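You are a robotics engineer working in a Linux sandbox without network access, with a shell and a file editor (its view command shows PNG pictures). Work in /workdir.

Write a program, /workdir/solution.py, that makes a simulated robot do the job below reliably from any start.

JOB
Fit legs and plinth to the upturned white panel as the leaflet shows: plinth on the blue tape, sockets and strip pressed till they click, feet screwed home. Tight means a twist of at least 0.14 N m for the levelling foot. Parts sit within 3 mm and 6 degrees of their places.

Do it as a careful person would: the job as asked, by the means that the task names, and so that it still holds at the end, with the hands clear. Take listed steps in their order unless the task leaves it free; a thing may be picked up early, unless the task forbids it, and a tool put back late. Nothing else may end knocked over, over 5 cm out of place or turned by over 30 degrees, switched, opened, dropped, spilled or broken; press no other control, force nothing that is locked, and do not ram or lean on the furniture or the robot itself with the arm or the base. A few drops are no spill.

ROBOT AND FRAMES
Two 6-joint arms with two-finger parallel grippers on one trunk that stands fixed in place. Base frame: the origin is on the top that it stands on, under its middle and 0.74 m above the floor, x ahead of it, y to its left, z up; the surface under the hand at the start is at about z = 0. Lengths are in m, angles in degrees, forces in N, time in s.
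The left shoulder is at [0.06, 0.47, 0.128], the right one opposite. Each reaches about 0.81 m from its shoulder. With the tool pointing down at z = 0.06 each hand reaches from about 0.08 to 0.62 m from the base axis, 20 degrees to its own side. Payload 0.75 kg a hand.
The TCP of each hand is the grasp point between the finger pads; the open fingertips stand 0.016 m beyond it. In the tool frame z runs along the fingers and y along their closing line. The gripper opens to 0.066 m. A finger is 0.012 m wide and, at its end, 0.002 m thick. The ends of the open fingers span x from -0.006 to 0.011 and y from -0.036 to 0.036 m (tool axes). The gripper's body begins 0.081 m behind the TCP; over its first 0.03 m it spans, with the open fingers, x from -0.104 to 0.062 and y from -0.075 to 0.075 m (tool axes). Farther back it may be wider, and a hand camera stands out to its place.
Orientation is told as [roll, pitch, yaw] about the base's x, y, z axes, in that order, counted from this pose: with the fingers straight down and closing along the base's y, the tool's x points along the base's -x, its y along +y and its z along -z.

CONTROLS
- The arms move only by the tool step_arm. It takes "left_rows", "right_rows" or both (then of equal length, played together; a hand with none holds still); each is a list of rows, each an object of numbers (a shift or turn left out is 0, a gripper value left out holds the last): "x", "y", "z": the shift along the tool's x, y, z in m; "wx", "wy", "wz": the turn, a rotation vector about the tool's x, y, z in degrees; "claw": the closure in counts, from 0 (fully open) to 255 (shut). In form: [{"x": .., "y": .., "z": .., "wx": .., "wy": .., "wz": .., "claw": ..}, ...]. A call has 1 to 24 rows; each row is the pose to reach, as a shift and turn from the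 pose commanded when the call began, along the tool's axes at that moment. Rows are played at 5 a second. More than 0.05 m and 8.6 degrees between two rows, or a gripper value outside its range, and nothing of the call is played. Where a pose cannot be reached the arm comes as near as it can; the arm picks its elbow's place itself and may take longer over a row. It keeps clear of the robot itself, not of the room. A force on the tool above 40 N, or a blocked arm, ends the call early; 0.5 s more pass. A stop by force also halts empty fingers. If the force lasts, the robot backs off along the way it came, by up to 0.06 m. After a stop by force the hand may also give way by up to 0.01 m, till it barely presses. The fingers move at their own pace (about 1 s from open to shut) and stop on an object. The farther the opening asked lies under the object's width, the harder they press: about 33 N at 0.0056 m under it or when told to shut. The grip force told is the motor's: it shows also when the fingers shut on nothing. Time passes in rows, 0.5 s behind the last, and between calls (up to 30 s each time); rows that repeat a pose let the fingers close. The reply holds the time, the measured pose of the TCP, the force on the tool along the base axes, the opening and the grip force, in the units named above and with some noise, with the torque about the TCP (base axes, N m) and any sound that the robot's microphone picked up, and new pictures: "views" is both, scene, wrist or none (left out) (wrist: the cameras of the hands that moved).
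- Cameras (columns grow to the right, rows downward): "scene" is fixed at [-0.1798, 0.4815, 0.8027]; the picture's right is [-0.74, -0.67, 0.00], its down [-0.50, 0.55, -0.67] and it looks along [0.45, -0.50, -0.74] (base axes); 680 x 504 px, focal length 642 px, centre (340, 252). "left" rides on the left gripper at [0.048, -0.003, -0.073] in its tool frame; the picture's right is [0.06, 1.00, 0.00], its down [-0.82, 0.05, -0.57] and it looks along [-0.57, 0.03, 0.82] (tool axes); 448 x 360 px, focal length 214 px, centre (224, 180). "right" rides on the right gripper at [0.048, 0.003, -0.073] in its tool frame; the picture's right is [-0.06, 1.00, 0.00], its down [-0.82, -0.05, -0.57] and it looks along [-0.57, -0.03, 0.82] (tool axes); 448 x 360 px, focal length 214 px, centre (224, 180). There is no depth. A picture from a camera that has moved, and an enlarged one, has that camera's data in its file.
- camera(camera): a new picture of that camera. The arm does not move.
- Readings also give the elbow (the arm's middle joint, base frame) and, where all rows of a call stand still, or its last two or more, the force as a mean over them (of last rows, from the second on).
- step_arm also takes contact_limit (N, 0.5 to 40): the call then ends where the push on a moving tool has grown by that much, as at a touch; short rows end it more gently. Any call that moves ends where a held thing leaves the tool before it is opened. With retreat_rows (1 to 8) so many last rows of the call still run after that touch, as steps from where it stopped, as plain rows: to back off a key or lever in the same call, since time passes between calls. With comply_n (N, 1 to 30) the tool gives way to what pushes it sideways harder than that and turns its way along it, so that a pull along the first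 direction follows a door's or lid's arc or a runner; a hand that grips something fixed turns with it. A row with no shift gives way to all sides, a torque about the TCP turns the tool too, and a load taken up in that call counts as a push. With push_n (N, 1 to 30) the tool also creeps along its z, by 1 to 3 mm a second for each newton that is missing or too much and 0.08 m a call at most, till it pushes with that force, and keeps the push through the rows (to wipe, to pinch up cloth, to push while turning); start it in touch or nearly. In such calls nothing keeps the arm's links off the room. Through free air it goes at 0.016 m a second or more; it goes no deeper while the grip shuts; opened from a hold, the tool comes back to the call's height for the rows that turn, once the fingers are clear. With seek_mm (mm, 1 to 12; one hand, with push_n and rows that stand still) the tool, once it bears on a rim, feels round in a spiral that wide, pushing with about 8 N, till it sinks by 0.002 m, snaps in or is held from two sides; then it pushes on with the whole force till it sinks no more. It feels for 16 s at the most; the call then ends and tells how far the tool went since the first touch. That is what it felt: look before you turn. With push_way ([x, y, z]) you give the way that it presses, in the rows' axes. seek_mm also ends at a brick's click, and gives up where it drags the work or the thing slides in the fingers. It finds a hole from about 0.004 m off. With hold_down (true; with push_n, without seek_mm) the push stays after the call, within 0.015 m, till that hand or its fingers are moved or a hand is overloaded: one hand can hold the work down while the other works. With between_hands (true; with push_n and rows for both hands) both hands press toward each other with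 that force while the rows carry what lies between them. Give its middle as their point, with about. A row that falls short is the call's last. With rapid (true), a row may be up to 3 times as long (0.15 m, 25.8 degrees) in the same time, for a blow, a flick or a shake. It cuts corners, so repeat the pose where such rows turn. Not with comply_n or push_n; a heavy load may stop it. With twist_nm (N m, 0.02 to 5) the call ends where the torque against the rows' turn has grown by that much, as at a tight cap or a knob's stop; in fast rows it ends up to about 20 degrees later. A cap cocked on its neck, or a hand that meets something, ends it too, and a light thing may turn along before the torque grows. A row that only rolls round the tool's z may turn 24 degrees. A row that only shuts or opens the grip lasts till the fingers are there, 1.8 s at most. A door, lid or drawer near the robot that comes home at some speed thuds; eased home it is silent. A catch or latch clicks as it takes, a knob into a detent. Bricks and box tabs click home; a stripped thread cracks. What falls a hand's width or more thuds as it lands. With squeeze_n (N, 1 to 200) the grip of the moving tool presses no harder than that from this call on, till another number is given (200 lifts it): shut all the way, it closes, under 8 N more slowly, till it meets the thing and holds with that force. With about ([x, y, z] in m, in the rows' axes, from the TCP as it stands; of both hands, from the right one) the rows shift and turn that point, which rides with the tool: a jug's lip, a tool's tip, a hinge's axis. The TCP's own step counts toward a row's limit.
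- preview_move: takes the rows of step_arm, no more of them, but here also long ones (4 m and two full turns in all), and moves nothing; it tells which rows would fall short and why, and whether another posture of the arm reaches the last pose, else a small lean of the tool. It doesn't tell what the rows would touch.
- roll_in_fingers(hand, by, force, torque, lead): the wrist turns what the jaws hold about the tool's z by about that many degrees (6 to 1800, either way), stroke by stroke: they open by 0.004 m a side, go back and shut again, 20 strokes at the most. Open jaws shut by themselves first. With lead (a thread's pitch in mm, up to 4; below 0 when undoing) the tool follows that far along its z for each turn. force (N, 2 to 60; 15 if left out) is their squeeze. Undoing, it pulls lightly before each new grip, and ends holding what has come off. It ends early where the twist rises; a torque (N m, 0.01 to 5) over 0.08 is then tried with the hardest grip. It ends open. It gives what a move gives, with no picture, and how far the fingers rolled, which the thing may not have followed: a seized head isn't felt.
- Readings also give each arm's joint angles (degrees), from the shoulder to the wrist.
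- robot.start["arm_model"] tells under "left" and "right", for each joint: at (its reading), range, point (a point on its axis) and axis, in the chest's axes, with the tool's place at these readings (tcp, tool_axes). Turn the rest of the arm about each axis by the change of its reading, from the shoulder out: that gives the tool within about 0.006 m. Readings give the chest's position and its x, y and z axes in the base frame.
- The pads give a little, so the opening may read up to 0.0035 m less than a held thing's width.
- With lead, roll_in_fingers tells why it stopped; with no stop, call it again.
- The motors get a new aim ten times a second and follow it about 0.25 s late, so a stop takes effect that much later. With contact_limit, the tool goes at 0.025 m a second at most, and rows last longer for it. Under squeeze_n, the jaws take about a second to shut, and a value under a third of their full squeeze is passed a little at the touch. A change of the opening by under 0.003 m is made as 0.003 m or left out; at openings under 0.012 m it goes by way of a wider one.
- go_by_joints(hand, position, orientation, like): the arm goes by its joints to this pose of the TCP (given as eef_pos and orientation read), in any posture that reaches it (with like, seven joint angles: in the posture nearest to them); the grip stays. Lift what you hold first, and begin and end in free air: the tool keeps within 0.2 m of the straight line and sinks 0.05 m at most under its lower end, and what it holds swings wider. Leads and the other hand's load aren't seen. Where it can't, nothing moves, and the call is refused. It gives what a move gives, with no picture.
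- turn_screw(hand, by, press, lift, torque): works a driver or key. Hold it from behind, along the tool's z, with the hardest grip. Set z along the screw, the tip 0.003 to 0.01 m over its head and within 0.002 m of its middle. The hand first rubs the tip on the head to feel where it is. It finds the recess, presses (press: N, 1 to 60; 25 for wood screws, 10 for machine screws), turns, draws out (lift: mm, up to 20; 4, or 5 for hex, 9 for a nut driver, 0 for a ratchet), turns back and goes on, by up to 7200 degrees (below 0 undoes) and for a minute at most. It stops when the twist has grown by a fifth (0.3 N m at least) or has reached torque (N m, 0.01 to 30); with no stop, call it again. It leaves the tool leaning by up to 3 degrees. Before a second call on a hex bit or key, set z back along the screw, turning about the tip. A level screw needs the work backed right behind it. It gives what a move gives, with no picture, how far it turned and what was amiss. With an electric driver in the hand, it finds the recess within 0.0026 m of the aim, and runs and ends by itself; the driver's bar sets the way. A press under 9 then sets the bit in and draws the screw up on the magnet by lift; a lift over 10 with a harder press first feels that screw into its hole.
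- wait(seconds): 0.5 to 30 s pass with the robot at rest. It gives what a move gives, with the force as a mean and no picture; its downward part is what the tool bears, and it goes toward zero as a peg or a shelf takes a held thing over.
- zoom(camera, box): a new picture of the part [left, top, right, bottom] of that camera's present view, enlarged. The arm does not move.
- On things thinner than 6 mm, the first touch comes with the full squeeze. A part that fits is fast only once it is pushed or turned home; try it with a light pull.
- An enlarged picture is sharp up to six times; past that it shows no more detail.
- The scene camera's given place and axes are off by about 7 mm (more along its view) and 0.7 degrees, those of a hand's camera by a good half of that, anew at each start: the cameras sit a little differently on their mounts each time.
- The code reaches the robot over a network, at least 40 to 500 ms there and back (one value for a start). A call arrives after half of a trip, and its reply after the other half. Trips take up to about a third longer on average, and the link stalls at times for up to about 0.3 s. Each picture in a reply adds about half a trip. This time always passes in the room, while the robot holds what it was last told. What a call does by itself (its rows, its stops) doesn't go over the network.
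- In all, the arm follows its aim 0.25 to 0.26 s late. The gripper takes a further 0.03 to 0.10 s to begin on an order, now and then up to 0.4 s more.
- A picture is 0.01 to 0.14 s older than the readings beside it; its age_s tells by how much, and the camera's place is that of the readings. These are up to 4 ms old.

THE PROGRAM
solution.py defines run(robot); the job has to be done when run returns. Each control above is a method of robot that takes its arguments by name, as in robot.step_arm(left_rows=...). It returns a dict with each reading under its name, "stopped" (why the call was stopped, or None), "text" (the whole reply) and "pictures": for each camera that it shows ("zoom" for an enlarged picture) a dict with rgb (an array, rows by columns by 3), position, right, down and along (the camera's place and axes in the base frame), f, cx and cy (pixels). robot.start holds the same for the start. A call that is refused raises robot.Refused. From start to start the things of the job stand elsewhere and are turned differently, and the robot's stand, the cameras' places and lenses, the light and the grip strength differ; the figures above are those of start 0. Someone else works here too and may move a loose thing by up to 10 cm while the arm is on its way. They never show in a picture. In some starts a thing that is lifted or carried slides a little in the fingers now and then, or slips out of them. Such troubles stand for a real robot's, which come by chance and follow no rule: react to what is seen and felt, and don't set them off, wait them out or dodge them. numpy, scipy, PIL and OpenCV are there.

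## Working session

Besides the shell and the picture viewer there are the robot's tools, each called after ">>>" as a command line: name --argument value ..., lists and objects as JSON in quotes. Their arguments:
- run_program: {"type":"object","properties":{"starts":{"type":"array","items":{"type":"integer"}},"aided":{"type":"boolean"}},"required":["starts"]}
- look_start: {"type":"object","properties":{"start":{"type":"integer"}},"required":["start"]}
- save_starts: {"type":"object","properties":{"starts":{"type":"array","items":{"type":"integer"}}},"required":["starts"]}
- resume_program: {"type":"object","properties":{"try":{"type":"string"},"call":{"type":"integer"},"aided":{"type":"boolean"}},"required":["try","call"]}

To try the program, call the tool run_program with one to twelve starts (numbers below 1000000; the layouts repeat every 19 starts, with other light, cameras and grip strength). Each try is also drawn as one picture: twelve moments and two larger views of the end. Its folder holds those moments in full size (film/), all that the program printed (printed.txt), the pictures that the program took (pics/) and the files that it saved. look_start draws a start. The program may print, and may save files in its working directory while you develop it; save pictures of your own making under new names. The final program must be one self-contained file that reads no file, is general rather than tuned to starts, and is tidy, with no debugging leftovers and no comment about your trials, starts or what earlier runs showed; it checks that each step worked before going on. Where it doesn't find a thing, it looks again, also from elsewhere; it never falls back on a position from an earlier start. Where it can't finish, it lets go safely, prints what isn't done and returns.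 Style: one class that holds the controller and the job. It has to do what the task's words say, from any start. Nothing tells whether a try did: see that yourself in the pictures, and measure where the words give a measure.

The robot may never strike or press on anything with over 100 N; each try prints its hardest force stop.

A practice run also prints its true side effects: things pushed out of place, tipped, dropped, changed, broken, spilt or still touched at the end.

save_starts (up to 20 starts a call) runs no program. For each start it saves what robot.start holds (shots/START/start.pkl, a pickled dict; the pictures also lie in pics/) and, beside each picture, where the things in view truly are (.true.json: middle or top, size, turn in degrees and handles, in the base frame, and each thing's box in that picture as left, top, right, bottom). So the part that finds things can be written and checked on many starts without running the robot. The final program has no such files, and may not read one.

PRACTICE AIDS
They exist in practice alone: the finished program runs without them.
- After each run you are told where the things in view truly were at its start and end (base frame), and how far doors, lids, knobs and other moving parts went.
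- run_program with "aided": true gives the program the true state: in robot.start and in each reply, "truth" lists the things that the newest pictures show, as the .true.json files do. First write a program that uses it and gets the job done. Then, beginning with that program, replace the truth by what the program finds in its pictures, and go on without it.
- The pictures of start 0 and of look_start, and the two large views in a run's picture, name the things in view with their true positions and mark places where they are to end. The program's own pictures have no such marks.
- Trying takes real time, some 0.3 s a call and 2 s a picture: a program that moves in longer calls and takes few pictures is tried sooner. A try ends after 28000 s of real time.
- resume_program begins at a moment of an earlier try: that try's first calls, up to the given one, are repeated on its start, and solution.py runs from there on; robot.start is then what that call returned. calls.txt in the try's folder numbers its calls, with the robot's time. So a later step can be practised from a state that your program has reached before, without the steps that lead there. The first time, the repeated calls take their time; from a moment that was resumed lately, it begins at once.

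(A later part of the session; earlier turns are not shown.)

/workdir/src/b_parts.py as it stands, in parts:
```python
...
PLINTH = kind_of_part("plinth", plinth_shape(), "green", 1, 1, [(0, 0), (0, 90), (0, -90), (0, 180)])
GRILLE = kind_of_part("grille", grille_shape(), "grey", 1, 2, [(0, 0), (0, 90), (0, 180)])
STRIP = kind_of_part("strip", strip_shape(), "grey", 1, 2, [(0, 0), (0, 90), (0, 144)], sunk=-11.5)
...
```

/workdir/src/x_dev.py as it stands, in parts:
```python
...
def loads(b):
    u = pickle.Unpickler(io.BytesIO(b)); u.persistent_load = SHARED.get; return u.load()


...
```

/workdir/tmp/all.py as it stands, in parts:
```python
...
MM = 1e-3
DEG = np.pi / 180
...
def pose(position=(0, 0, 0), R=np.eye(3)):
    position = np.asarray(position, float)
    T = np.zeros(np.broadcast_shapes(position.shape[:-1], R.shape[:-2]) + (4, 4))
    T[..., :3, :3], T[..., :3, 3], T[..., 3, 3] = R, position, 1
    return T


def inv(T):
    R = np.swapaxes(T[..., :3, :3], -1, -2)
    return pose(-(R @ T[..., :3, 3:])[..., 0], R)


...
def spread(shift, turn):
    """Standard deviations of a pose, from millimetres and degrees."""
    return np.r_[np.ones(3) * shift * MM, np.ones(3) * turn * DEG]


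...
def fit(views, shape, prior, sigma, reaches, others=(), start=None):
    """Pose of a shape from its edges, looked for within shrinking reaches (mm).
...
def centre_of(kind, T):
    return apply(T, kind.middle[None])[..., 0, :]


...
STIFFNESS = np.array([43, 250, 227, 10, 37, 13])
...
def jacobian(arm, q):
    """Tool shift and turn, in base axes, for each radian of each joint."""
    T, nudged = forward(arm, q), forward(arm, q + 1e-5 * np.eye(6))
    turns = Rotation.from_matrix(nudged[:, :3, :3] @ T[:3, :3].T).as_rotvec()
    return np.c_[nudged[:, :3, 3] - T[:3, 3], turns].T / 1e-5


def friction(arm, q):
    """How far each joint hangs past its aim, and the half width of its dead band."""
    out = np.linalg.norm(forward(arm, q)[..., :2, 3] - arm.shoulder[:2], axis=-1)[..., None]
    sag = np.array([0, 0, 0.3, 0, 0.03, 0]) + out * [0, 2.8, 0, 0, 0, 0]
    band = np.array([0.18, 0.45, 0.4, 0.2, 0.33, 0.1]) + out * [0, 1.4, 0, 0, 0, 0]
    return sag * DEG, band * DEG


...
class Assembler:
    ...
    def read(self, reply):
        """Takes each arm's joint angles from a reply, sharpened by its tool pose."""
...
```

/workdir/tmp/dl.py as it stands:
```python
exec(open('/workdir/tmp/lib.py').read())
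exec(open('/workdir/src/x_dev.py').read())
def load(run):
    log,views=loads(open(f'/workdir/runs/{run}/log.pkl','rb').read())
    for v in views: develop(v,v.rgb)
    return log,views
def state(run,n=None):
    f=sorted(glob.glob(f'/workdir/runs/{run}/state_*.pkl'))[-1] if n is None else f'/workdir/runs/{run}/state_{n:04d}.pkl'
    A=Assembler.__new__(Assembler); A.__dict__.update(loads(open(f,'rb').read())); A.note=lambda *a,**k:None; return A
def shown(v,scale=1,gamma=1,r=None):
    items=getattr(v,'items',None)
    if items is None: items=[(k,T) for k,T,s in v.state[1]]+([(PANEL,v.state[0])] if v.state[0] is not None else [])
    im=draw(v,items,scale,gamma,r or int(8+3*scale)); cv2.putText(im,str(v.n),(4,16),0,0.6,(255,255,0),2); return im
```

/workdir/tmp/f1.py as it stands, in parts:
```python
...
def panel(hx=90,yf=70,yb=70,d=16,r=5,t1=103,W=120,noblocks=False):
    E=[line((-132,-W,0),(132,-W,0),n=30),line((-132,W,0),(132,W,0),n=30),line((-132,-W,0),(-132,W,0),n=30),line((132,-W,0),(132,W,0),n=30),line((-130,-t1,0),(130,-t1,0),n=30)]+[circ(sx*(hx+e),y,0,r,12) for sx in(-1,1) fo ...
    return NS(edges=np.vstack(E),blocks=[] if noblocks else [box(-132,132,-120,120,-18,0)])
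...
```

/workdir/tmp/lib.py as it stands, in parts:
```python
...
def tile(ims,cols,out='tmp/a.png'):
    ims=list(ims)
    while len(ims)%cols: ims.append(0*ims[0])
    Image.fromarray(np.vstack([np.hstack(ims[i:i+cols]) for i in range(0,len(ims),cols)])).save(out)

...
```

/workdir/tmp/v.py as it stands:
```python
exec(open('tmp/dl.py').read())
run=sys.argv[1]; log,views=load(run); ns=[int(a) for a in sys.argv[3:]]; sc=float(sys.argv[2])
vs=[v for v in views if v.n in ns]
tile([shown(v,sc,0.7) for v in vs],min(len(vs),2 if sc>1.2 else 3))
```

View /workdir/runs/022_start4/film.png

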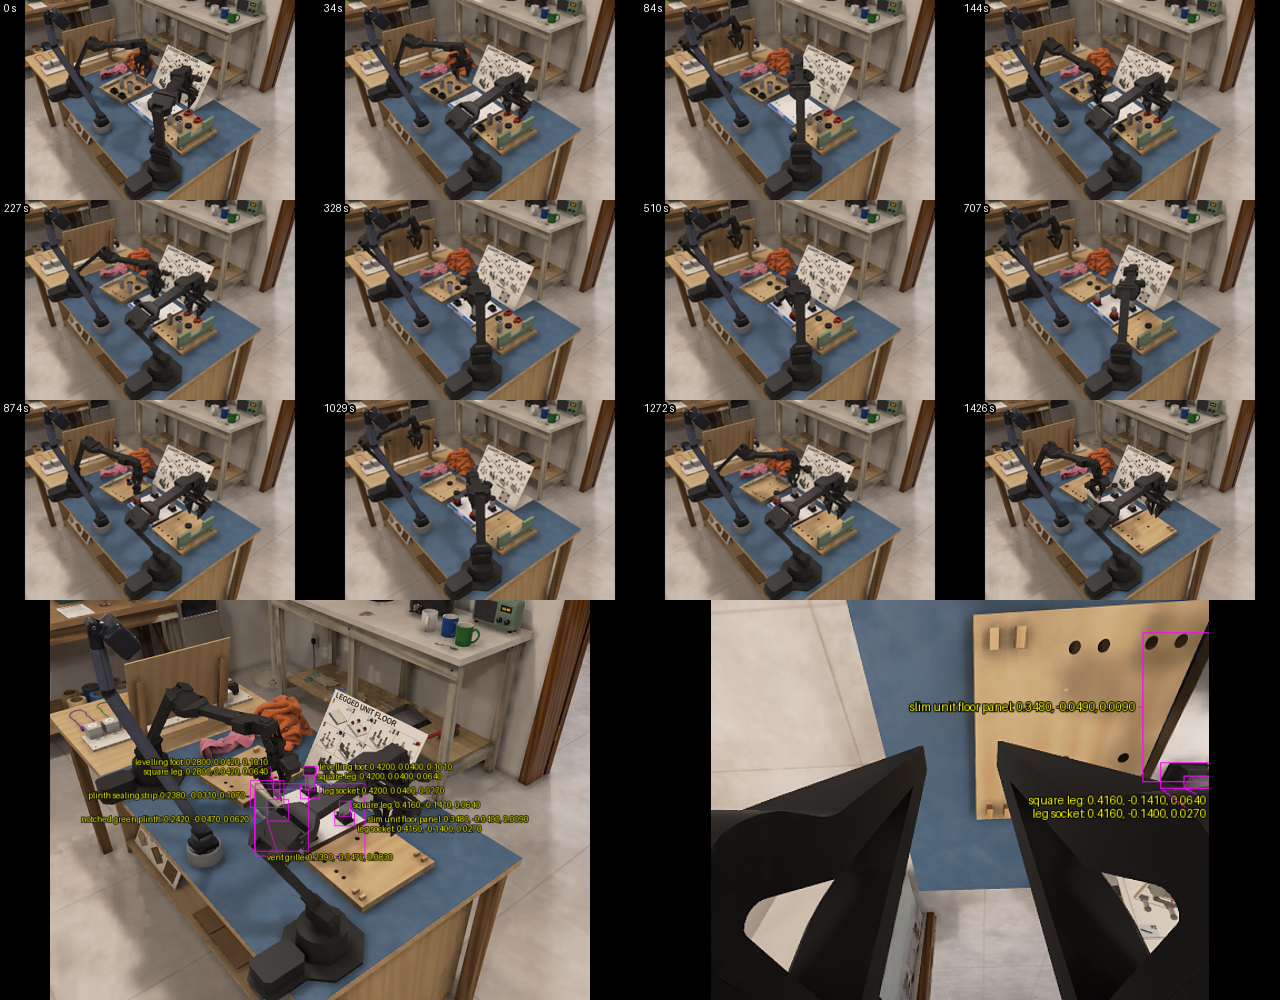

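```bash
cd /workdir && export OMP_NUM_THREADS=1 OPENBLAS_NUM_THREADS=1; grep tighten runs/022_start4/notes.txt | awk '{print $4,$5,$6}' | sed 's/q=//; s/twist=//; s/M=//' | tr '\n' ';' | cut -c1-2600; echo; grep -A1 -E "^\[(686|688)" runs/022_start4/notes.txt | grep grasp; python3 - <<'E'
import json,glob
for f in sorted(glob.glob('/workdir/shots/4/pics/*.true.json')):
    for t in json.load(open(f)):
        if 'strip' in t['name']: print(t)
E
python3 tmp/v.py 022_start4 1.4 678 686 688 710
```

```text
-38.13 0.16 0.07;-36.89 0.14 0.05;-35.29 0.06 0.04;-33.69 0.06 0.07;-32.44 0.14 0.02;-30.8 0.05 0.05;-29.36 0.09 0.09;-28.31 0.18 0.08;-26.9 0.1 0.09;-25.6 0.12 0.06;-24.4 0.15 0.06;-22.85 0.07 0.05;-21.4 0.09 0.04;-20.0 0.1 0.08;-18.77 0.14 0.02;-17.47 0.13 0.06;-16.27 0.15 0.03;-14.77 0.08 0.09;-13.38 0.11 0.11;-12.18 0.15 0.08;-10.78 0.1 0.05;-9.59 0.15 0.1;-8.2 0.11 0.1;-7.16 0.18 0.05;-5.6 0.07 0.09;-4.3 0.12 0.12;-3.16 0.16 0.17;-1.98 0.15 0.14;-0.69 0.13 0.15;0.42 0.17 0.18;1.42 0.19 0.17;2.31 0.22 0.2;3.31 0.19 0.2;4.0 0.26 0.21;5.0 0.19 0.23;6.1 0.17 0.19;6.82 0.26 0.25;7.33 0.3 0.24;-40.38 0.11 0.07;-38.79 0.06 0.04;-37.23 0.07 0.03;-35.72 0.08 0.07;-34.22 0.08 0.08;-32.62 0.06 0.04;-31.12 0.08 0.09;-29.51 0.06 0.06;-28.11 0.1 0.04;-26.61 0.08 0.07;-25.11 0.08 0.09;-23.81 0.12 0.06;-22.2 0.06 0.07;-20.9 0.12 0.07;-19.41 0.08 0.05;-17.81 0.06 0.06;-16.6 0.14 0.07;-15.31 0.13 0.07;-13.82 0.08 0.1;-12.8 0.19 0.09;-11.54 0.13 0.16;-10.3 0.14 0.16;-9.1 0.15 0.1;-7.72 0.11 0.13;-6.61 0.17 0.17;-5.55 0.18 0.18;-4.61 0.21 0.19;-3.65 0.2 0.19;-2.7 0.21 0.21;-1.95 0.25 0.25;-1.2 0.25 0.23;-0.44 0.25 0.22;-41.79 0.12 0.05;-40.5 0.13 0.06;-39.0 0.08 0.01;-37.99 0.19 0.06;-36.65 0.12 0.04;-35.18 0.09 0.05;-33.95 0.14 0.07;-32.62 0.12 0.1;-31.11 0.08 0.01;-29.9 0.15 0.09;-28.49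 0.1 0.09;-27.11 0.11 0.06;-25.45 0.04 0.08;-24.11 0.12 0.08;-22.79 0.12 0.06;-21.08 0.03 0.06;-19.77 0.12 0.11;-18.27 0.08 0.04;-16.66 0.06 0.1;-15.1 0.06 0.08;-13.79 0.12 0.07;-12.18 0.05 0.09;-10.67 0.08 0.11;-9.42 0.14 0.14;-8.27 0.16 0.17;-7.07 0.15 0.14;-5.97 0.17 0.17;-4.7 0.13 0.16;-3.5 0.15 0.18;-2.54 0.2 0.17;-1.44 0.17 0.16;-0.38 0.18 0.22;0.47 0.23 0.26;1.31 0.23 0.26;2.12 0.24 0.23;2.87 0.25 0.26;3.62 0.25 0.25;4.32 0.26 0.27;-43.22 0.08 0.03;-41.71 0.08 0.06;-40.31 0.1 0.04;-38.71 0.06 0.03;-37.21 0.08 0.05;-35.71 0.08 0.08;-34.18 0.07 0.02;-32.64 0.07 0.03;-31.24 0.1 0.07;-29.53 0.03 0.08;-28.13 0.1 0.08;-26.69 0.09 0.04;-25.08 0.05 0.01;-23.62 0.09 0.04;-22.04 0.06 0.01;-20.48 0.07 0.06;-18.97 0.08 0.06;-17.6 0.11 0.01;-16.11 0.08 0.06;-14.55 0.07 0.06;-13.05 0.08 0.02;-11.55 0.08 0.02;-10.05 0.08 0.07;-8.75 0.13 0.09;-7.3 0.09 0.07;-5.96 0.11 0.12;-4.7 0.14 0.12;-3.44 0.13 0.11;-2.23 0.15 0.14;-1.13 0.17 0.13;-0.2 0.21 0.17;0.89 0.17 0.18;1.81 0.21 0.13;2.76 0.2 0.2;3.67 0.21 0.2;4.35 0.26 0.22;5.2 0.23 0.23;5.96 0.25 0.25;

[686 1391s] grasp firm=0.79 n=143 d=[-0.1  0.  -0.1  0.  -0.1 -0.1] slid=0.84 e=[ 0.3 -0.2 -0.1 -0.  -1.6  0.1]
[688 1395s] grasp firm=0.78 n=143 d=[-0.  -0.1 -0.  -0.  -0.   0. ] slid=0.81 e=[-0.4 -0.1  0.2  0.  -1.5 -0.1]Traceback (most recent call last):
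  File "<stdin>", line 4, in <module>
TypeError: string indices must be integers, not 'str'
```

View /workdir/tmp/a.png

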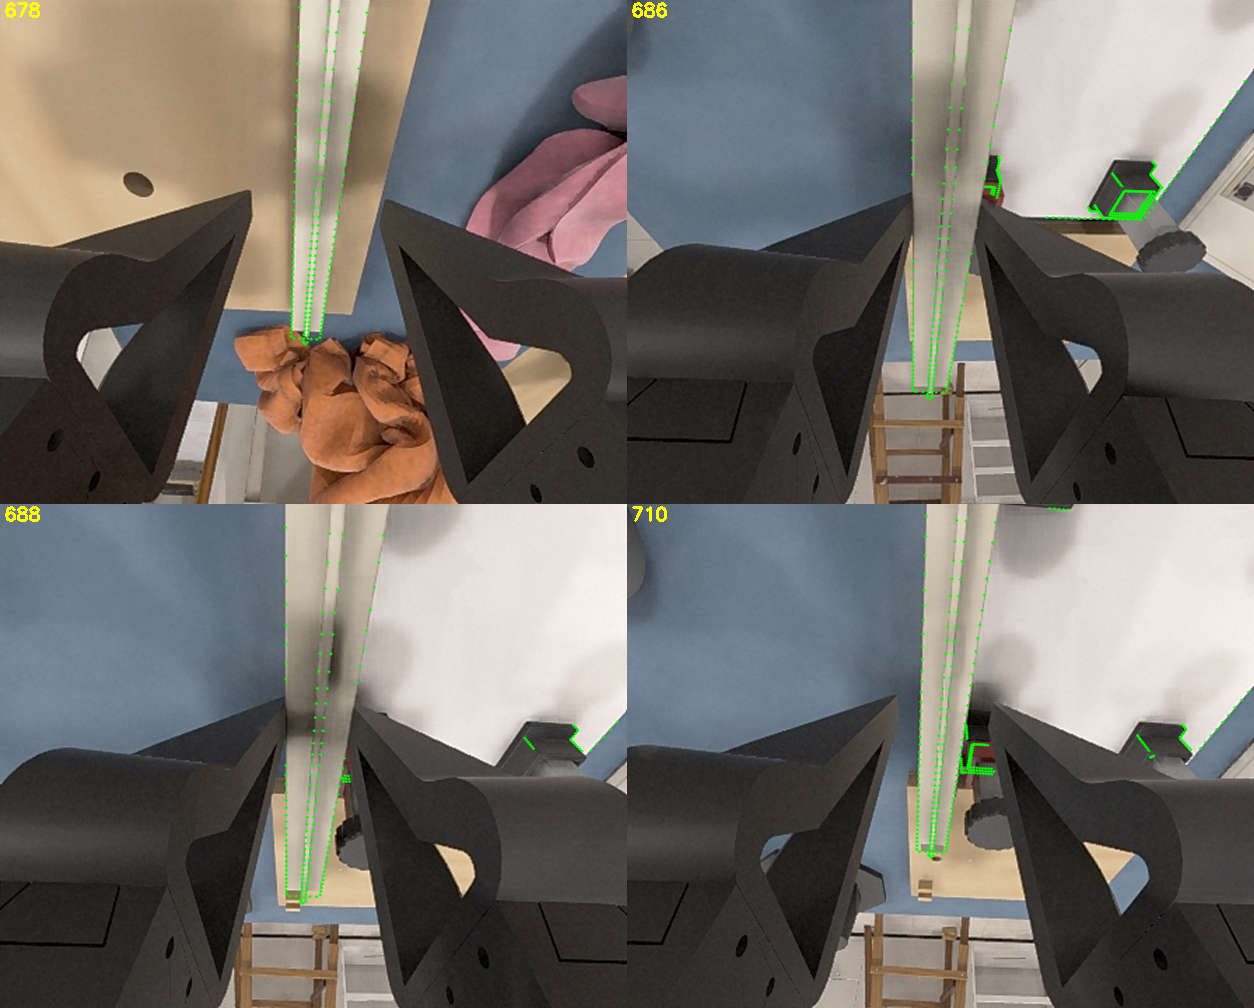

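```bash
cd /workdir && export OMP_NUM_THREADS=1 OPENBLAS_NUM_THREADS=1; cat > tmp/t4.py <<'E'
exec(open('tmp/dl.py').read())
for run in ['021_start1','021_start4','021_start18']:
    log,views=loads(open(f'/workdir/runs/{run}/log.pkl','rb').read())
    A=state(run,82)
    tr={}
    for n,c,k,r,a in log[:120]:
        for t in r.get('truth') or []:
            if 'centre' in t and any(w in t['name'] for w in('strip','panel','notched','grille')): tr.setdefault(t['name'],t)
    for t in tr.values(): print(run,{a:b for a,b in t.items() if a!='box'})
    print('  panel',A.panel[:3,3]*1000)
    for p in A.parts:
        if p.kind in (STRIP,PLINTH,GRILLE): print('  ',p.kind.name,centre_of(p.kind,p.T)*1000,np.arctan2(p.T[1,0],p.T[0,0])/DEG,p.merit)
E
python3 tmp/t4.py; ls runs/017_start2/pics runs/018_start1/pics | head -80 | tr '\n' ' '
```

```text
021_start1 {'name': 'slim unit floor panel', 'centre': [0.309, -0.052, 0.009], 'size': [0.264, 0.24, 0.018], 'yaw': -177.0, 'tilt': 0, 'foot_top_z': [0.0, 0.018]}
021_start1 {'name': 'notched green plinth', 'centre': [0.329, -0.418, 0.066], 'size': [0.264, 0.024, 0.088], 'yaw': -2.0, 'tilt': 0, 'foot_top_z': [0.022, 0.11]}
021_start1 {'name': 'vent grille', 'centre': [0.448, 0.223, 0.045], 'size': [0.112, 0.021, 0.045], 'yaw': -91.0, 'tilt': 0, 'foot_top_z': [0.022, 0.067]}
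  panel [309.  -49.2  18. ]
   plinth [ 331.7 -422.3   66.9] 177.96663372650883 0.8514059736302234
   strip [338.3 363.8  40.3] 179.53853763398976 0.7981412600491546
   grille [447.1 227.1  44.3] 89.47924843716186 0.9002552330982131
021_start4 {'name': 'slim unit floor panel', 'centre': [0.352, -0.047, 0.009], 'size': [0.264, 0.24, 0.018], 'yaw': -90.0, 'tilt': 0, 'foot_top_z': [0.0, 0.018]}
021_start4 {'name': 'notched green plinth', 'centre': [0.348, -0.413, 0.066], 'size': [0.264, 0.024, 0.088], 'yaw': 0.0, 'tilt': 0, 'foot_top_z': [0.022, 0.11]}
021_start4 {'name': 'vent grille', 'centre': [0.45, 0.233, 0.045], 'size': [0.112, 0.021, 0.045], 'yaw': -83.0, 'tilt': 0, 'foot_top_z': [0.022, 0.067]}
  panel [351.2 -52.1  18. ]
   plinth [ 343.7 -417.6   65.9] -0.5798313640637203 0.8221315573974407
   strip [336.2 351.1  41.2] 6.67064102406337 0.8160136548660787
   grille [453.2 227.1  41.4] 95.41937250929172 0.7331748007026356
021_start18 {'name': 'slim unit floor panel', 'centre': [0.348, -0.021, 0.009], 'size': [0.264, 0.24, 0.018], 'yaw': -90.0, 'tilt': 0, 'foot_top_z': [0.0, 0.018]}
021_start18 {'name': 'notched green plinth', 'centre': [0.35, -0.406, 0.066], 'size': [0.264, 0.024, 0.088], 'yaw': 0.0, 'tilt': 0, 'foot_top_z': [0.022, 0.11]}
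021_start18 {'name': 'vent grille', 'centre': [0.46, 0.214, 0.045], 'size': [0.112, 0.021, 0.045], 'yaw': -90.0, 'tilt': 0, 'foot_top_z': [0.022, 0.067]}
021_start18 {'name': 'plinth sealing strip', 'centre': [0.35, 0.35, 0.041], 'size': [0.264, 0.021, 0.015], 'yaw': 0.0, 'tilt': 0, 'foot_top_z': [0.033, 0.048]}
  panel [347.5 -16.8  18. ]
   plinth [ 353.7 -401.9   66.3] 0.504846784219439 0.8101852356517367
   strip [346.6 354.2  40.3] 0.5054662246220027 0.8977580740892319
   grille [457.7 219.   44.6] 90.6167483322221 0.9138837949727454
runs/017_start2/pics: 100_zoom.json 100_zoom.png 103_zoom.json 103_zoom.png 107_zoom.json 107_zoom.png 111_zoom.json 111_zoom.png 116_zoom.json 116_zoom.png 120_zoom.json 120_zoom.png 122_zoom.json 122_zoom.png 125_zoom.json 125_zoom.png 129_zoom.json 129_zoom.png 131_zoom.json 131_zoom.png 133_zoom.json 133_zoom.png 136_zoom.json 136_zoom.png 138_zoom.json 138_zoom.png 142_zoom.json 142_zoom.png 146_zoom.json 146_zoom.png 149_zoom.json 149_zoom.png 152_zoom.json 152_zoom.png 154_zoom.json 154_zoom.png 157_zoom.json 157_zoom.png 161_zoom.json 161_zoom.png 165_zoom.json 165_zoom.png 168_zoom.json 168_zoom.png 171_zoom.json 171_zoom.png 173_zoom.json 173_zoom.png 176_zoom.json 176_zoom.png 180_zoom.json 180_zoom.png 184_zoom.json 184_zoom.png 187_zoom.json 187_zoom.png 191_zoom.json 191_zoom.png 194_zoom.json 194_zoom.png 198_zoom.json 198_zoom.png 200_zoom.json 200_zoom.png 202_zoom.json 202_zoom.png 205_zoom.json 205_zoom.png 207_zoom.json 207_zoom.png 209_zoom.json 209_zoom.png 211_zoom.json 211_zoom.png 215_zoom.json 215_zoom.png 217_zoom.json 217_zoom.png 219_zoom.json 
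```

```bash
cd /workdir && export OMP_NUM_THREADS=1 OPENBLAS_NUM_THREADS=1; for r in 021_start4 021_start1; do awk '/MOVE leg/{exit} {print}' runs/$r/notes.txt | grep -E "MOVE|down|press|sits" | cut -c1-130; done; cat > tmp/t5.py <<'E'
exec(open('tmp/dl.py').read())
log,views=loads(open('/workdir/runs/022_start4/log.pkl','rb').read())
for n,c,k,r,a in log:
    if 697<=n<=707: print(n,a['left'][0]/DEG,(a['left'][1]-a['left'][0])/DEG,r['left_contact_force'])
ims=[]
for v in views:
    if v.n in (678,688,710):
        y={678:237,688:278,710:245}[v.n]
        ims.append(cv2.resize(v.rgb[y-25:y+25,190:240],None,fx=8,fy=8,interpolation=cv2.INTER_CUBIC))
tile(ims,3)
E
python3 tmp/t5.py
```

```text
[82 106s] MOVE socket cost=0.59 arm=left at=[242.6 161.   21.7] to=[282.1  38.7  18. ] stop=False
[95 148s] down at=[-0.3 -0.6  1.1 -0.   0.1 -0. ] F=[ 1.  -1.1  6. ] width=34.7
[96 149s] press 12 at=[-0.2 -0.3  0.9  0.2  0.5  0.1] F=[ 3.5 -6.3 14.2] width=34.7
[97 150s] press 16 at=[-0.3  0.   0.9  0.5  0.7  0.2] F=[ 1.7 -1.6 13.3] width=34.7
[98 152s] press 20 at=[ 0.1  0.2 -0.4  0.8  0.8  0.3] F=[ 6.4 -7.2 19.6] width=34.9
[102 157s] sits done=True support=0.86 n=191 off=[-0.  -0.   0.2  0.   0.   0.2]
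[102 157s] MOVE socket cost=0.76 arm=right at=[ 240.4 -242.4   22.1] to=[ 280.5 -140.7   18. ] stop=False
[118 189s] down at=[ 0.2 -0.1  0.5  0.1 -0.   0. ] F=[0.8 1.7 6.9] width=34.7
[119 191s] press 12 at=[-0.4  0.8  0.7  0.4 -0.1 -0.2] F=[ 3.1  4.  10. ] width=34.7
[120 192s] press 16 at=[-0.6  0.7  0.5  0.5 -0.1 -0.3] F=[ 7.4  8.3 12.9] width=34.7
[121 194s] press 20 at=[-0.8  2.  -0.4  1.  -0.3 -0.4] F=[ 6.9  7.5 17.4] width=34.7
[125 199s] sits done=True support=0.8 n=215 off=[ 0.   0.  -0.  -0.  -0.1 -0.1]
[125 199s] MOVE socket cost=1.27 arm=left at=[232.9 244.3  22.1] to=[421.6  35.9  18. ] stop=False
[139 229s] down at=[-0.1 -0.3  1.  -0.2  0.3  0.1] F=[-3.3  4.9  1.4] width=34.7
[140 230s] press 12 at=[-0.   0.2  0.6  0.   0.5  0.2] F=[ 8.3 -7.6 14.8] width=34.7
[141 231s] press 16 at=[-0.   0.3  0.6  0.4  1.   0.4] F=[ 5.9 -5.7 14.2] width=34.7
[142 233s] press 20 at=[ 0.1  0.8 -0.4  0.7  1.4  0.5] F=[ 2.9 -3.2 12.5] width=34.9
[146 238s] sits done=True support=0.82 n=191 off=[ 0.   0.   0.1  0.  -0.   0.2]
[146 238s] MOVE socket cost=11.31 arm=right at=[ 172.7 -276.5   19.5] to=[307.2 -96.6  28.3] stop=True
[160 274s] MOVE socket cost=1.68 arm=right at=[305.1 -97.8  28.3] to=[ 419.2 -143.4   18. ] stop=False
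[172 299s] down at=[-0.  -0.2  0.7  0.2  0.  -0.2] F=[-2.1 -2.3  4.1] width=34.7
[173 300s] press 12 at=[ 0.1  0.5  0.4  0.6 -0.3 -0.6] F=[ 7.   3.3 10.8] width=34.7
[174 302s] press 16 at=[-0.2  1.1  0.1  1.3 -0.9 -1.1] F=[ 7.9  3.  13.2] width=34.7
[175 303s] press 20 at=[-0.9  3.7 -0.4  2.3 -1.3 -1.6] F=[10.7  5.9 15.9] width=34.9
[179 308s] sits done=True support=0.61 n=215 off=[ 0.1  0.3  0.2 -0.1 -0.1 -0.5]
[82 91s] MOVE socket cost=1.05 arm=left at=[232.6 270.9  22. ] to=[215.5  16.   18. ] stop=False
[98 136s] down at=[ 0.6 -0.2  0.5  0.1  0.   0. ] F=[ 1.7 -1.4  6.7] width=34.7
[99 137s] press 12 at=[ 0.6  0.2  0.3  0.  -0.2  0. ] F=[ 2.7 -9.9 13.2] width=34.7
[100 138s] press 16 at=[ 0.7  0.7  0.5  0.  -0.4 -0. ] F=[ 2.2 -8.7 16.3] width=34.7
[101 139s] press 20 at=[ 0.5  0.8 -0.7 -0.  -0.4 -0.1] F=[  2.7 -12.1  18.5] width=34.7
[105 144s] sits done=True support=0.93 n=192 off=[-0.  -0.  -0.2 -0.1  0.   0. ]
[105 144s] MOVE socket cost=1.59 arm=right at=[ 230.  -321.    22.4] to=[ 222.8 -124.2   18. ] stop=False
[128 192s] down at=[-0.5 -0.7  0.9 -0.  -0.   0.1] F=[-1.4 -4.6  4.4] width=34.7
[129 193s] press 12 at=[-0.7 -0.7  0.7  0.1  0.  -0.1] F=[ 3.   1.7 14.5] width=34.7
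[130 194s] press 16 at=[-1.  -0.8  0.7  0.3  0.3 -0.3] F=[ 2.7 -0.2 17.9] width=34.7
[134 198s] sits done=True support=0.88 n=192 off=[-0.  -0.   0.   0.1 -0.  -0.2]
[134 198s] MOVE socket cost=2.24 arm=right at=[193.4 132.6  10.1] to=[395.9  26.6  18. ] stop=False
[149 228s] down at=[-1.1 -0.3  0.4 -0.4  0.2 -0.1] F=[-1.8 -1.9  1.7] width=34.7
[150 229s] press 12 at=[-1.   0.3  0.3  0.2  0.8  0.3] F=[ 5.7 11.8 12.9] width=34.7
[151 230s] press 16 at=[-0.9  0.7  0.1  1.   1.7  0.7] F=[ 8.6 16.6 14.8] width=34.7
[152 231s] press 20 at=[-1.1  3.8 -1.5  1.8  2.2  0.5] F=[ 4.6 10.1 16.2] width=35.1
[156 236s] sits done=True support=0.57 n=207 off=[-0.  -0.  -0.1  0.1  0.1 -0. ]
[156 236s] MOVE socket cost=2.34 arm=right at=[ 173.  -243.2   10.7] to=[ 401.9 -114.1   18. ] stop=False
[177 278s] down at=[-0.2  0.5  0.5  0.  -0.1  0.1] F=[-4.9 -4.   2.2] width=34.7
[178 279s] press 12 at=[-0.1  1.   0.4  0.7  0.4  0.8] F=[ 2.3  7.4 10.6] width=34.7
[179 280s] press 16 at=[0.2 1.4 0.2 1.5 1.1 1.4] F=[ 5.2 11.5 13.8] width=34.7
[180 282s] press 20 at=[ 0.4  4.  -1.   2.6  1.5  1.5] F=[ 3.3  8.7 16.2] width=35.1
[184 286s] sits done=True support=0.85 n=215 off=[ 0.  -0.1 -0.1  0.2  0.   0.7]
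697 [-70.8  38.3  53.3   0.3  83.   21. ] [ 0.  -2.   0.2  0.  -0.6 -0. ] [-0.3, -0.5, 0.5]
698 [-71.1  37.1  55.8   1.   80.5  20.7] [ 0.  -1.3 -0.4  0.   0.1 -0.2] [1.7, -4.3, 1.3]
699 [-71.1  37.1  55.8   0.8  80.8  20.7] [-0.  -0.   0.7 -0.1  0.1  0. ] [0.1, -2.3, 8.9]
700 [-71.   37.1  55.8   0.7  81.2  20.8] [-0.   0.5  1.  -0.1  0.1 -0.1] [0.0, -1.6, 12.1]
701 [-71.   36.9  56.2   0.6  81.   20.7] [-0.   1.2  0.9 -0.2  0.9  0. ] [5.1, -15.6, 21.1]
702 [-70.9  36.5  56.9   0.4  80.7  20.9] [-0.1  1.9  0.9 -0.1  1.  -0.1] [5.3, -14.5, 23.4]
703 [-70.8  36.3  57.4   0.1  80.5  20.9] [-0.1  2.2  1.5  0.1  1.1 -0. ] [7.1, -19.2, 27.2]
704 [-70.7  36.1  57.9  -0.   80.3  21. ] [-0.   2.7  1.7  0.1  1.1 -0.1] [6.6, -18.0, 32.0]
705 [-70.7  35.9  58.3  -0.1  80.   21. ] [-0.   3.1  2.2  0.1  1.4  0. ] [2.6, -6.5, 5.5]
706 [-70.7  35.9  58.3  -0.1  80.   21. ] [-0.  -1.5 -0.3 -0.  -0.1 -0. ] [-0.8, 4.5, -1.5]
707 [-70.7  35.9  58.2  -0.1  80.2  21. ] [-0.  -1.5 -0.2  0.  -0.2 -0. ] [-1.5, 2.7, -1.9]
```

View /workdir/tmp/a.png

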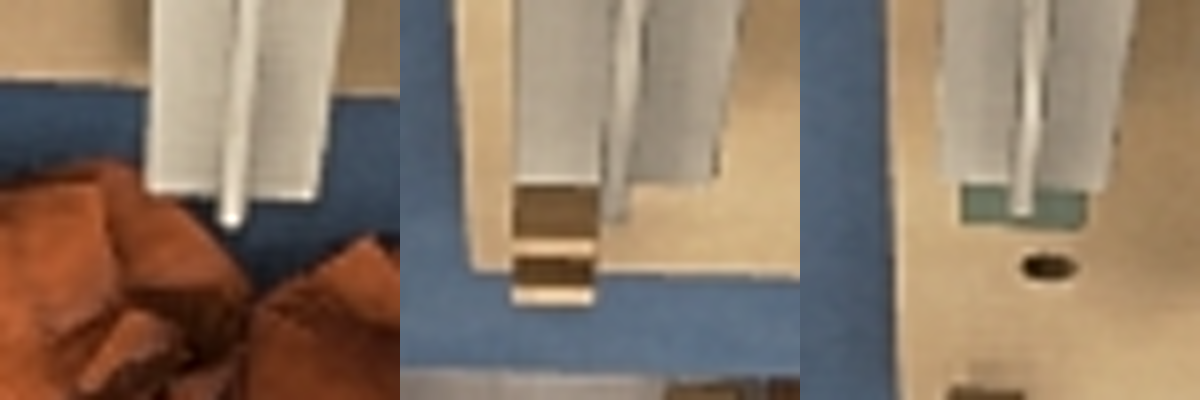

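```bash
cd /workdir && export OMP_NUM_THREADS=1 OPENBLAS_NUM_THREADS=1; cat > tmp/t6.py <<'E'
exec(open('tmp/dl.py').read())
np.set_printoptions(precision=2,suppress=True,linewidth=200)
for run,h,lo,hi in [('022_start4','left',697,707),('021_start4','right',172,176),('021_start1','right',177,181)]:
  log,views=loads(open(f'/workdir/runs/{run}/log.pkl','rb').read())
  A=state(run); arm=A.arms[h]; q0=None
  for n,c,k,r,a in log:
    if lo<=n<=hi:
        q,aim=a[h]; J=jacobian(arm,q); tau=-J.T@np.r_[r[h+'_contact_force'],r[h+'_torque']]
        print(n,'dq',(q-(q if q0 is None else q0))/DEG,'tau',tau,'model',STIFFNESS*(aim-q+friction(arm,q)[0]),'Jz',-J[2]); q0=q
  print(friction(arm,q)[1]*STIFFNESS)
log,views=load('022_start4')
for v in views:
    if v.n in (688,710):
        T=[T for k,T in v.items if k is STRIP][0]
        for dx in range(-21,22,3):
            f=fit([v],STRIP,T@pose((dx*MM,0,0)),spread((3,.5,.5),.3),(2,1.2,0.8)); print(v.n,dx,round(f.support,3),round((inv(T)@f.T)[0,3]*1000,1),round(1000/np.sqrt(f.info[0,0]+1e-9),1),end=' | ')
        print()
E
python3 tmp/t6.py
```

```text
697 dq [0. 0. 0. 0. 0. 0.] tau [ 0.19  0.15  0.11  0.09 -0.04  0.06] model [ 0.01 -2.03  2.17  0.   -0.35 -0.  ] Jz [-0.    0.55  0.32 -0.    0.02 -0.  ]
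698 dq [-0.29 -1.23  2.53  0.68 -2.53 -0.27] tau [-0.    0.8   1.44 -0.03  0.98 -0.1 ] model [ 0.02  1.16 -0.54  0.01  0.06 -0.05] Jz [-0.    0.55  0.32 -0.    0.02 -0.  ]
699 dq [ 0.04 -0.   -0.   -0.15  0.28 -0.01] tau [0.32 5.36 3.78 0.14 1.08 0.05] model [-0.03  6.6   3.88 -0.01  0.09  0.  ] Jz [-0.    0.55  0.32 -0.    0.02 -0.  ]
700 dq [ 0.03  0.01 -0.04 -0.16  0.44  0.09] tau [0.29 6.96 4.5  0.05 0.85 0.  ] model [-0.02  8.73  5.29 -0.02  0.06 -0.02] Jz [-0.    0.55  0.32 -0.    0.02 -0.  ]
701 dq [ 0.02 -0.21  0.4  -0.07 -0.29 -0.04] tau [ 0.13 11.88 10.42 -0.03  3.84  0.04] model [-0.02 11.88  4.82 -0.03  0.6   0.01] Jz [-0.    0.55  0.32 -0.    0.02 -0.  ]
702 dq [ 0.13 -0.38  0.74 -0.19 -0.28  0.13] tau [-0.15 12.98 10.86 -0.13  3.57  0.03] model [-0.1  14.8   4.76 -0.02  0.68 -0.03] Jz [-0.    0.55  0.32 -0.    0.02 -0.  ]
703 dq [ 0.1  -0.23  0.48 -0.3  -0.21  0.02] tau [-0.23 15.13 13.22 -0.15  4.69  0.02] model [-0.08 16.3   7.04  0.01  0.71 -0.01] Jz [-0.    0.55  0.32 -0.    0.02 -0.  ]
704 dq [ 0.04 -0.2   0.54 -0.12 -0.17  0.08] tau [-0.23 17.88 14.67 -0.18  4.69  0.06] model [-0.03 18.32  8.1   0.01  0.76 -0.02] Jz [-0.    0.54  0.32  0.    0.02 -0.  ]
705 dq [ 0.04 -0.18  0.39 -0.09 -0.31 -0.03] tau [-0.14  2.73  2.95 -0.07  1.15 -0.03] model [-0.03 20.37  9.96  0.02  0.92  0.01] Jz [-0.    0.54  0.32  0.    0.02 -0.  ]
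706 dq [ 0.01  0.   -0.03  0.    0.06  0.01] tau [-0.41 -0.61 -1.21 -0.11 -0.66  0.01] model [-0.01 -0.01  0.11 -0.   -0.04 -0.  ] Jz [-0.    0.54  0.32  0.    0.02 -0.  ]
707 dq [ 0.01  0.03 -0.09 -0.02  0.13  0.01] tau [ 0.31 -0.94 -1.14  0.08 -0.51 -0.02] model [-0.01 -0.12  0.34  0.   -0.09 -0.  ] Jz [-0.    0.54  0.32  0.    0.02 -0.  ]
[0.14 5.28 1.58 0.03 0.21 0.02]
172 dq [0. 0. 0. 0. 0. 0.] tau [ 0.15  1.78  0.26  0.04 -0.45 -0.03] model [ 0.04  0.47  1.69 -0.03 -0.44  0.03] Jz [-0.    0.49  0.31  0.03  0.03 -0.  ]
173 dq [-0.17 -0.04  0.04  0.66 -0.01 -0.08] tau [1.05 6.01 5.82 1.13 1.85 0.13] model [0.13 6.02 3.54 0.23 0.42 0.02] Jz [-0.    0.49  0.31  0.03  0.03 -0.  ]
174 dq [-0.37 -0.05  0.04  1.06 -0.01 -0.34] tau [1.44 7.4  6.87 1.3  2.2  0.13] model [0.28 8.03 4.75 0.25 0.56 0.08] Jz [-0.    0.49  0.31  0.02  0.04 -0.  ]
175 dq [-0.27 -0.07  0.07  1.25  0.39 -0.38] tau [1.32 8.59 8.57 1.47 2.64 0.22] model [ 0.2  10.06  5.85  0.28  0.46  0.09] Jz [-0.    0.49  0.31  0.02  0.03 -0.  ]
176 dq [-0.04 -0.06  0.02  0.04  0.13  0.02] tau [ 0.09 -1.55 -1.14  0.1  -0.17 -0.07] model [ 0.03  0.26 -0.09 -0.01 -0.09 -0.  ] Jz [-0.    0.49  0.3   0.02  0.03 -0.  ]
[0.14 4.94 1.58 0.03 0.21 0.02]
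177 dq [0. 0. 0. 0. 0. 0.] tau [-0.28  0.69 -1.26 -0.01 -1.04 -0.04] model [ 0.09  0.65  1.13 -0.01 -0.38  0.02] Jz [-0.    0.49  0.3  -0.03  0.03 -0.  ]
178 dq [ 0.37 -0.02 -0.06 -1.08  0.08  0.15] tau [-1.57  5.89  5.53 -1.42  1.67 -0.15] model [-0.27  5.94  3.86 -0.22  0.26 -0.03] Jz [-0.    0.49  0.3  -0.03  0.03 -0.  ]
179 dq [ 0.45 -0.06  0.01 -1.21 -0.03  0.36] tau [-1.96  7.58  7.82 -1.76  2.45 -0.2 ] model [-0.34  8.02  4.78 -0.29  0.44 -0.08] Jz [-0.    0.49  0.3  -0.03  0.03 -0.  ]
180 dq [ 0.31 -0.03  0.13 -1.43  0.12  0.88] tau [-1.48  8.73  7.74 -1.74  2.19 -0.37] model [-0.23  9.84  5.5  -0.31  0.46 -0.2 ] Jz [-0.    0.48  0.3  -0.02  0.03 -0.  ]
181 dq [ 0.03  0.01 -0.01 -0.1   0.01  0.09] tau [-0.22 -1.48 -0.75 -0.16  0.12 -0.11] model [-0.02 -0.06  0.04  0.02 -0.01 -0.02] Jz [-0.    0.48  0.3  -0.02  0.03 -0.  ]
[0.14 4.93 1.58 0.03 0.21 0.02]
688 -21 0.817 -20.9 19.3 | 688 -18 0.814 -17.9 3.6 | 688 -15 0.797 -14.9 13.1 | 688 -12 0.804 -12.0 4.1 | 688 -9 0.819 -8.6 1.1 | 688 -6 0.824 -7.5 1.2 | 688 -3 0.795 -2.9 2.2 | 688 0 0.781 -0.2 9.4 | 688 3 0.788 3.5 5.8 | 688 6 0.787 5.8 1.6 | 688 9 0.791 9.8 1.7 | 688 12 0.789 11.2 1.9 | 688 15 0.797 15.0 753.8 | 688 18 0.801 18.0 1477.3 | 688 21 0.796 21.0 437.3 | 
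710 -21 0.827 -20.9 20.1 | 710 -18 0.828 -17.7 2.1 | 710 -15 0.83 -14.8 3.0 | 710 -12 0.859 -10.7 0.9 | 710 -9 0.861 -10.0 1.0 | 710 -6 0.83 -6.7 2.1 | 710 -3 0.825 -1.4 1.1 | 710 0 0.827 -0.4 1.1 | 710 3 0.797 3.9 2.1 | 710 6 0.791 5.8 1.5 | 710 9 0.776 9.2 9.0 | 710 12 0.764 12.1 1.7 | 710 15 0.756 14.6 7.3 | 710 18 0.739 18.0 1125.8 | 710 21 0.722 21.0 5000.9 | 
```

```bash
cd /workdir && export OMP_NUM_THREADS=1 OPENBLAS_NUM_THREADS=1; ls -l --time-style=full-iso runs/02[12]_start*/{solution.py,film.png,state_0082.pkl,notes.txt} runs/013_start*/film.png 2>/dev/null | awk '{print $7,$9}'; ls tmp/*.py | tr '\n' ' '; cat > tmp/t7.py <<'E'
exec(open('tmp/dl.py').read())
np.set_printoptions(precision=2,suppress=True,linewidth=200)
for run in ['021_start4','021_start1','021_start18']:
    A=state(run,82)
    for a in A.arms.values(): print(run,a.name,a.offset/DEG)
E
python3 tmp/t7.py
```

```text
00:00:00.000000000 runs/013_start1/film.png
00:00:00.000000000 runs/013_start11/film.png
00:00:00.000000000 runs/013_start13/film.png
00:00:00.000000000 runs/013_start14/film.png
00:00:00.000000000 runs/013_start17/film.png
00:00:00.000000000 runs/013_start18/film.png
00:00:00.000000000 runs/013_start2/film.png
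00:00:00.000000000 runs/013_start4/film.png
00:00:00.000000000 runs/021_start1/film.png
15:35:17.642224785 runs/021_start1/notes.txt
15:00:11.499627369 runs/021_start1/solution.py
15:02:19.746461302 runs/021_start1/state_0082.pkl
00:00:00.000000000 runs/021_start18/film.png
15:10:36.962153999 runs/021_start18/notes.txt
15:00:12.363916597 runs/021_start18/solution.py
15:02:20.228691550 runs/021_start18/state_0082.pkl
00:00:00.000000000 runs/021_start4/film.png
15:30:12.422210193 runs/021_start4/notes.txt
15:00:12.365375809 runs/021_start4/solution.py
15:02:34.708738007 runs/021_start4/state_0082.pkl
00:00:00.000000000 runs/022_start4/film.png
18:14:07.674680380 runs/022_start4/notes.txt
17:35:59.079751708 runs/022_start4/solution.py
tmp/all.py tmp/bev.py tmp/bev2.py tmp/cal.py tmp/dim.py tmp/dl.py tmp/e1.py tmp/ed.py tmp/f1.py tmp/f2.py tmp/f3.py tmp/grid.py tmp/j.py tmp/kin1.py tmp/kin2.py tmp/lib.py tmp/mont.py tmp/ms.py tmp/pf.py tmp/pfit.py tmp/plot.py tmp/t.py tmp/t1.py tmp/t2.py tmp/t3.py tmp/t4.py tmp/t5.py tmp/t6.py tmp/util.py tmp/v.py tmp/vis0.py tmp/y_fit1.py 021_start4 left [ 0.7   0.23  0.3  -3.51 -1.11  0.73]
021_start4 right [-0.01  0.18  0.38 -1.29  0.75 -2.99]
021_start1 left [-0.35  0.24  0.29  1.94  0.19  2.53]
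021_start1 right [-0.03  0.13  0.03  1.23 -0.96  1.76]
021_start18 left [-0.39  0.36  0.35  2.88  0.73 -0.14]
021_start18 right [ 0.39  0.3   0.12  0.55 -1.6  -4.4 ]
```

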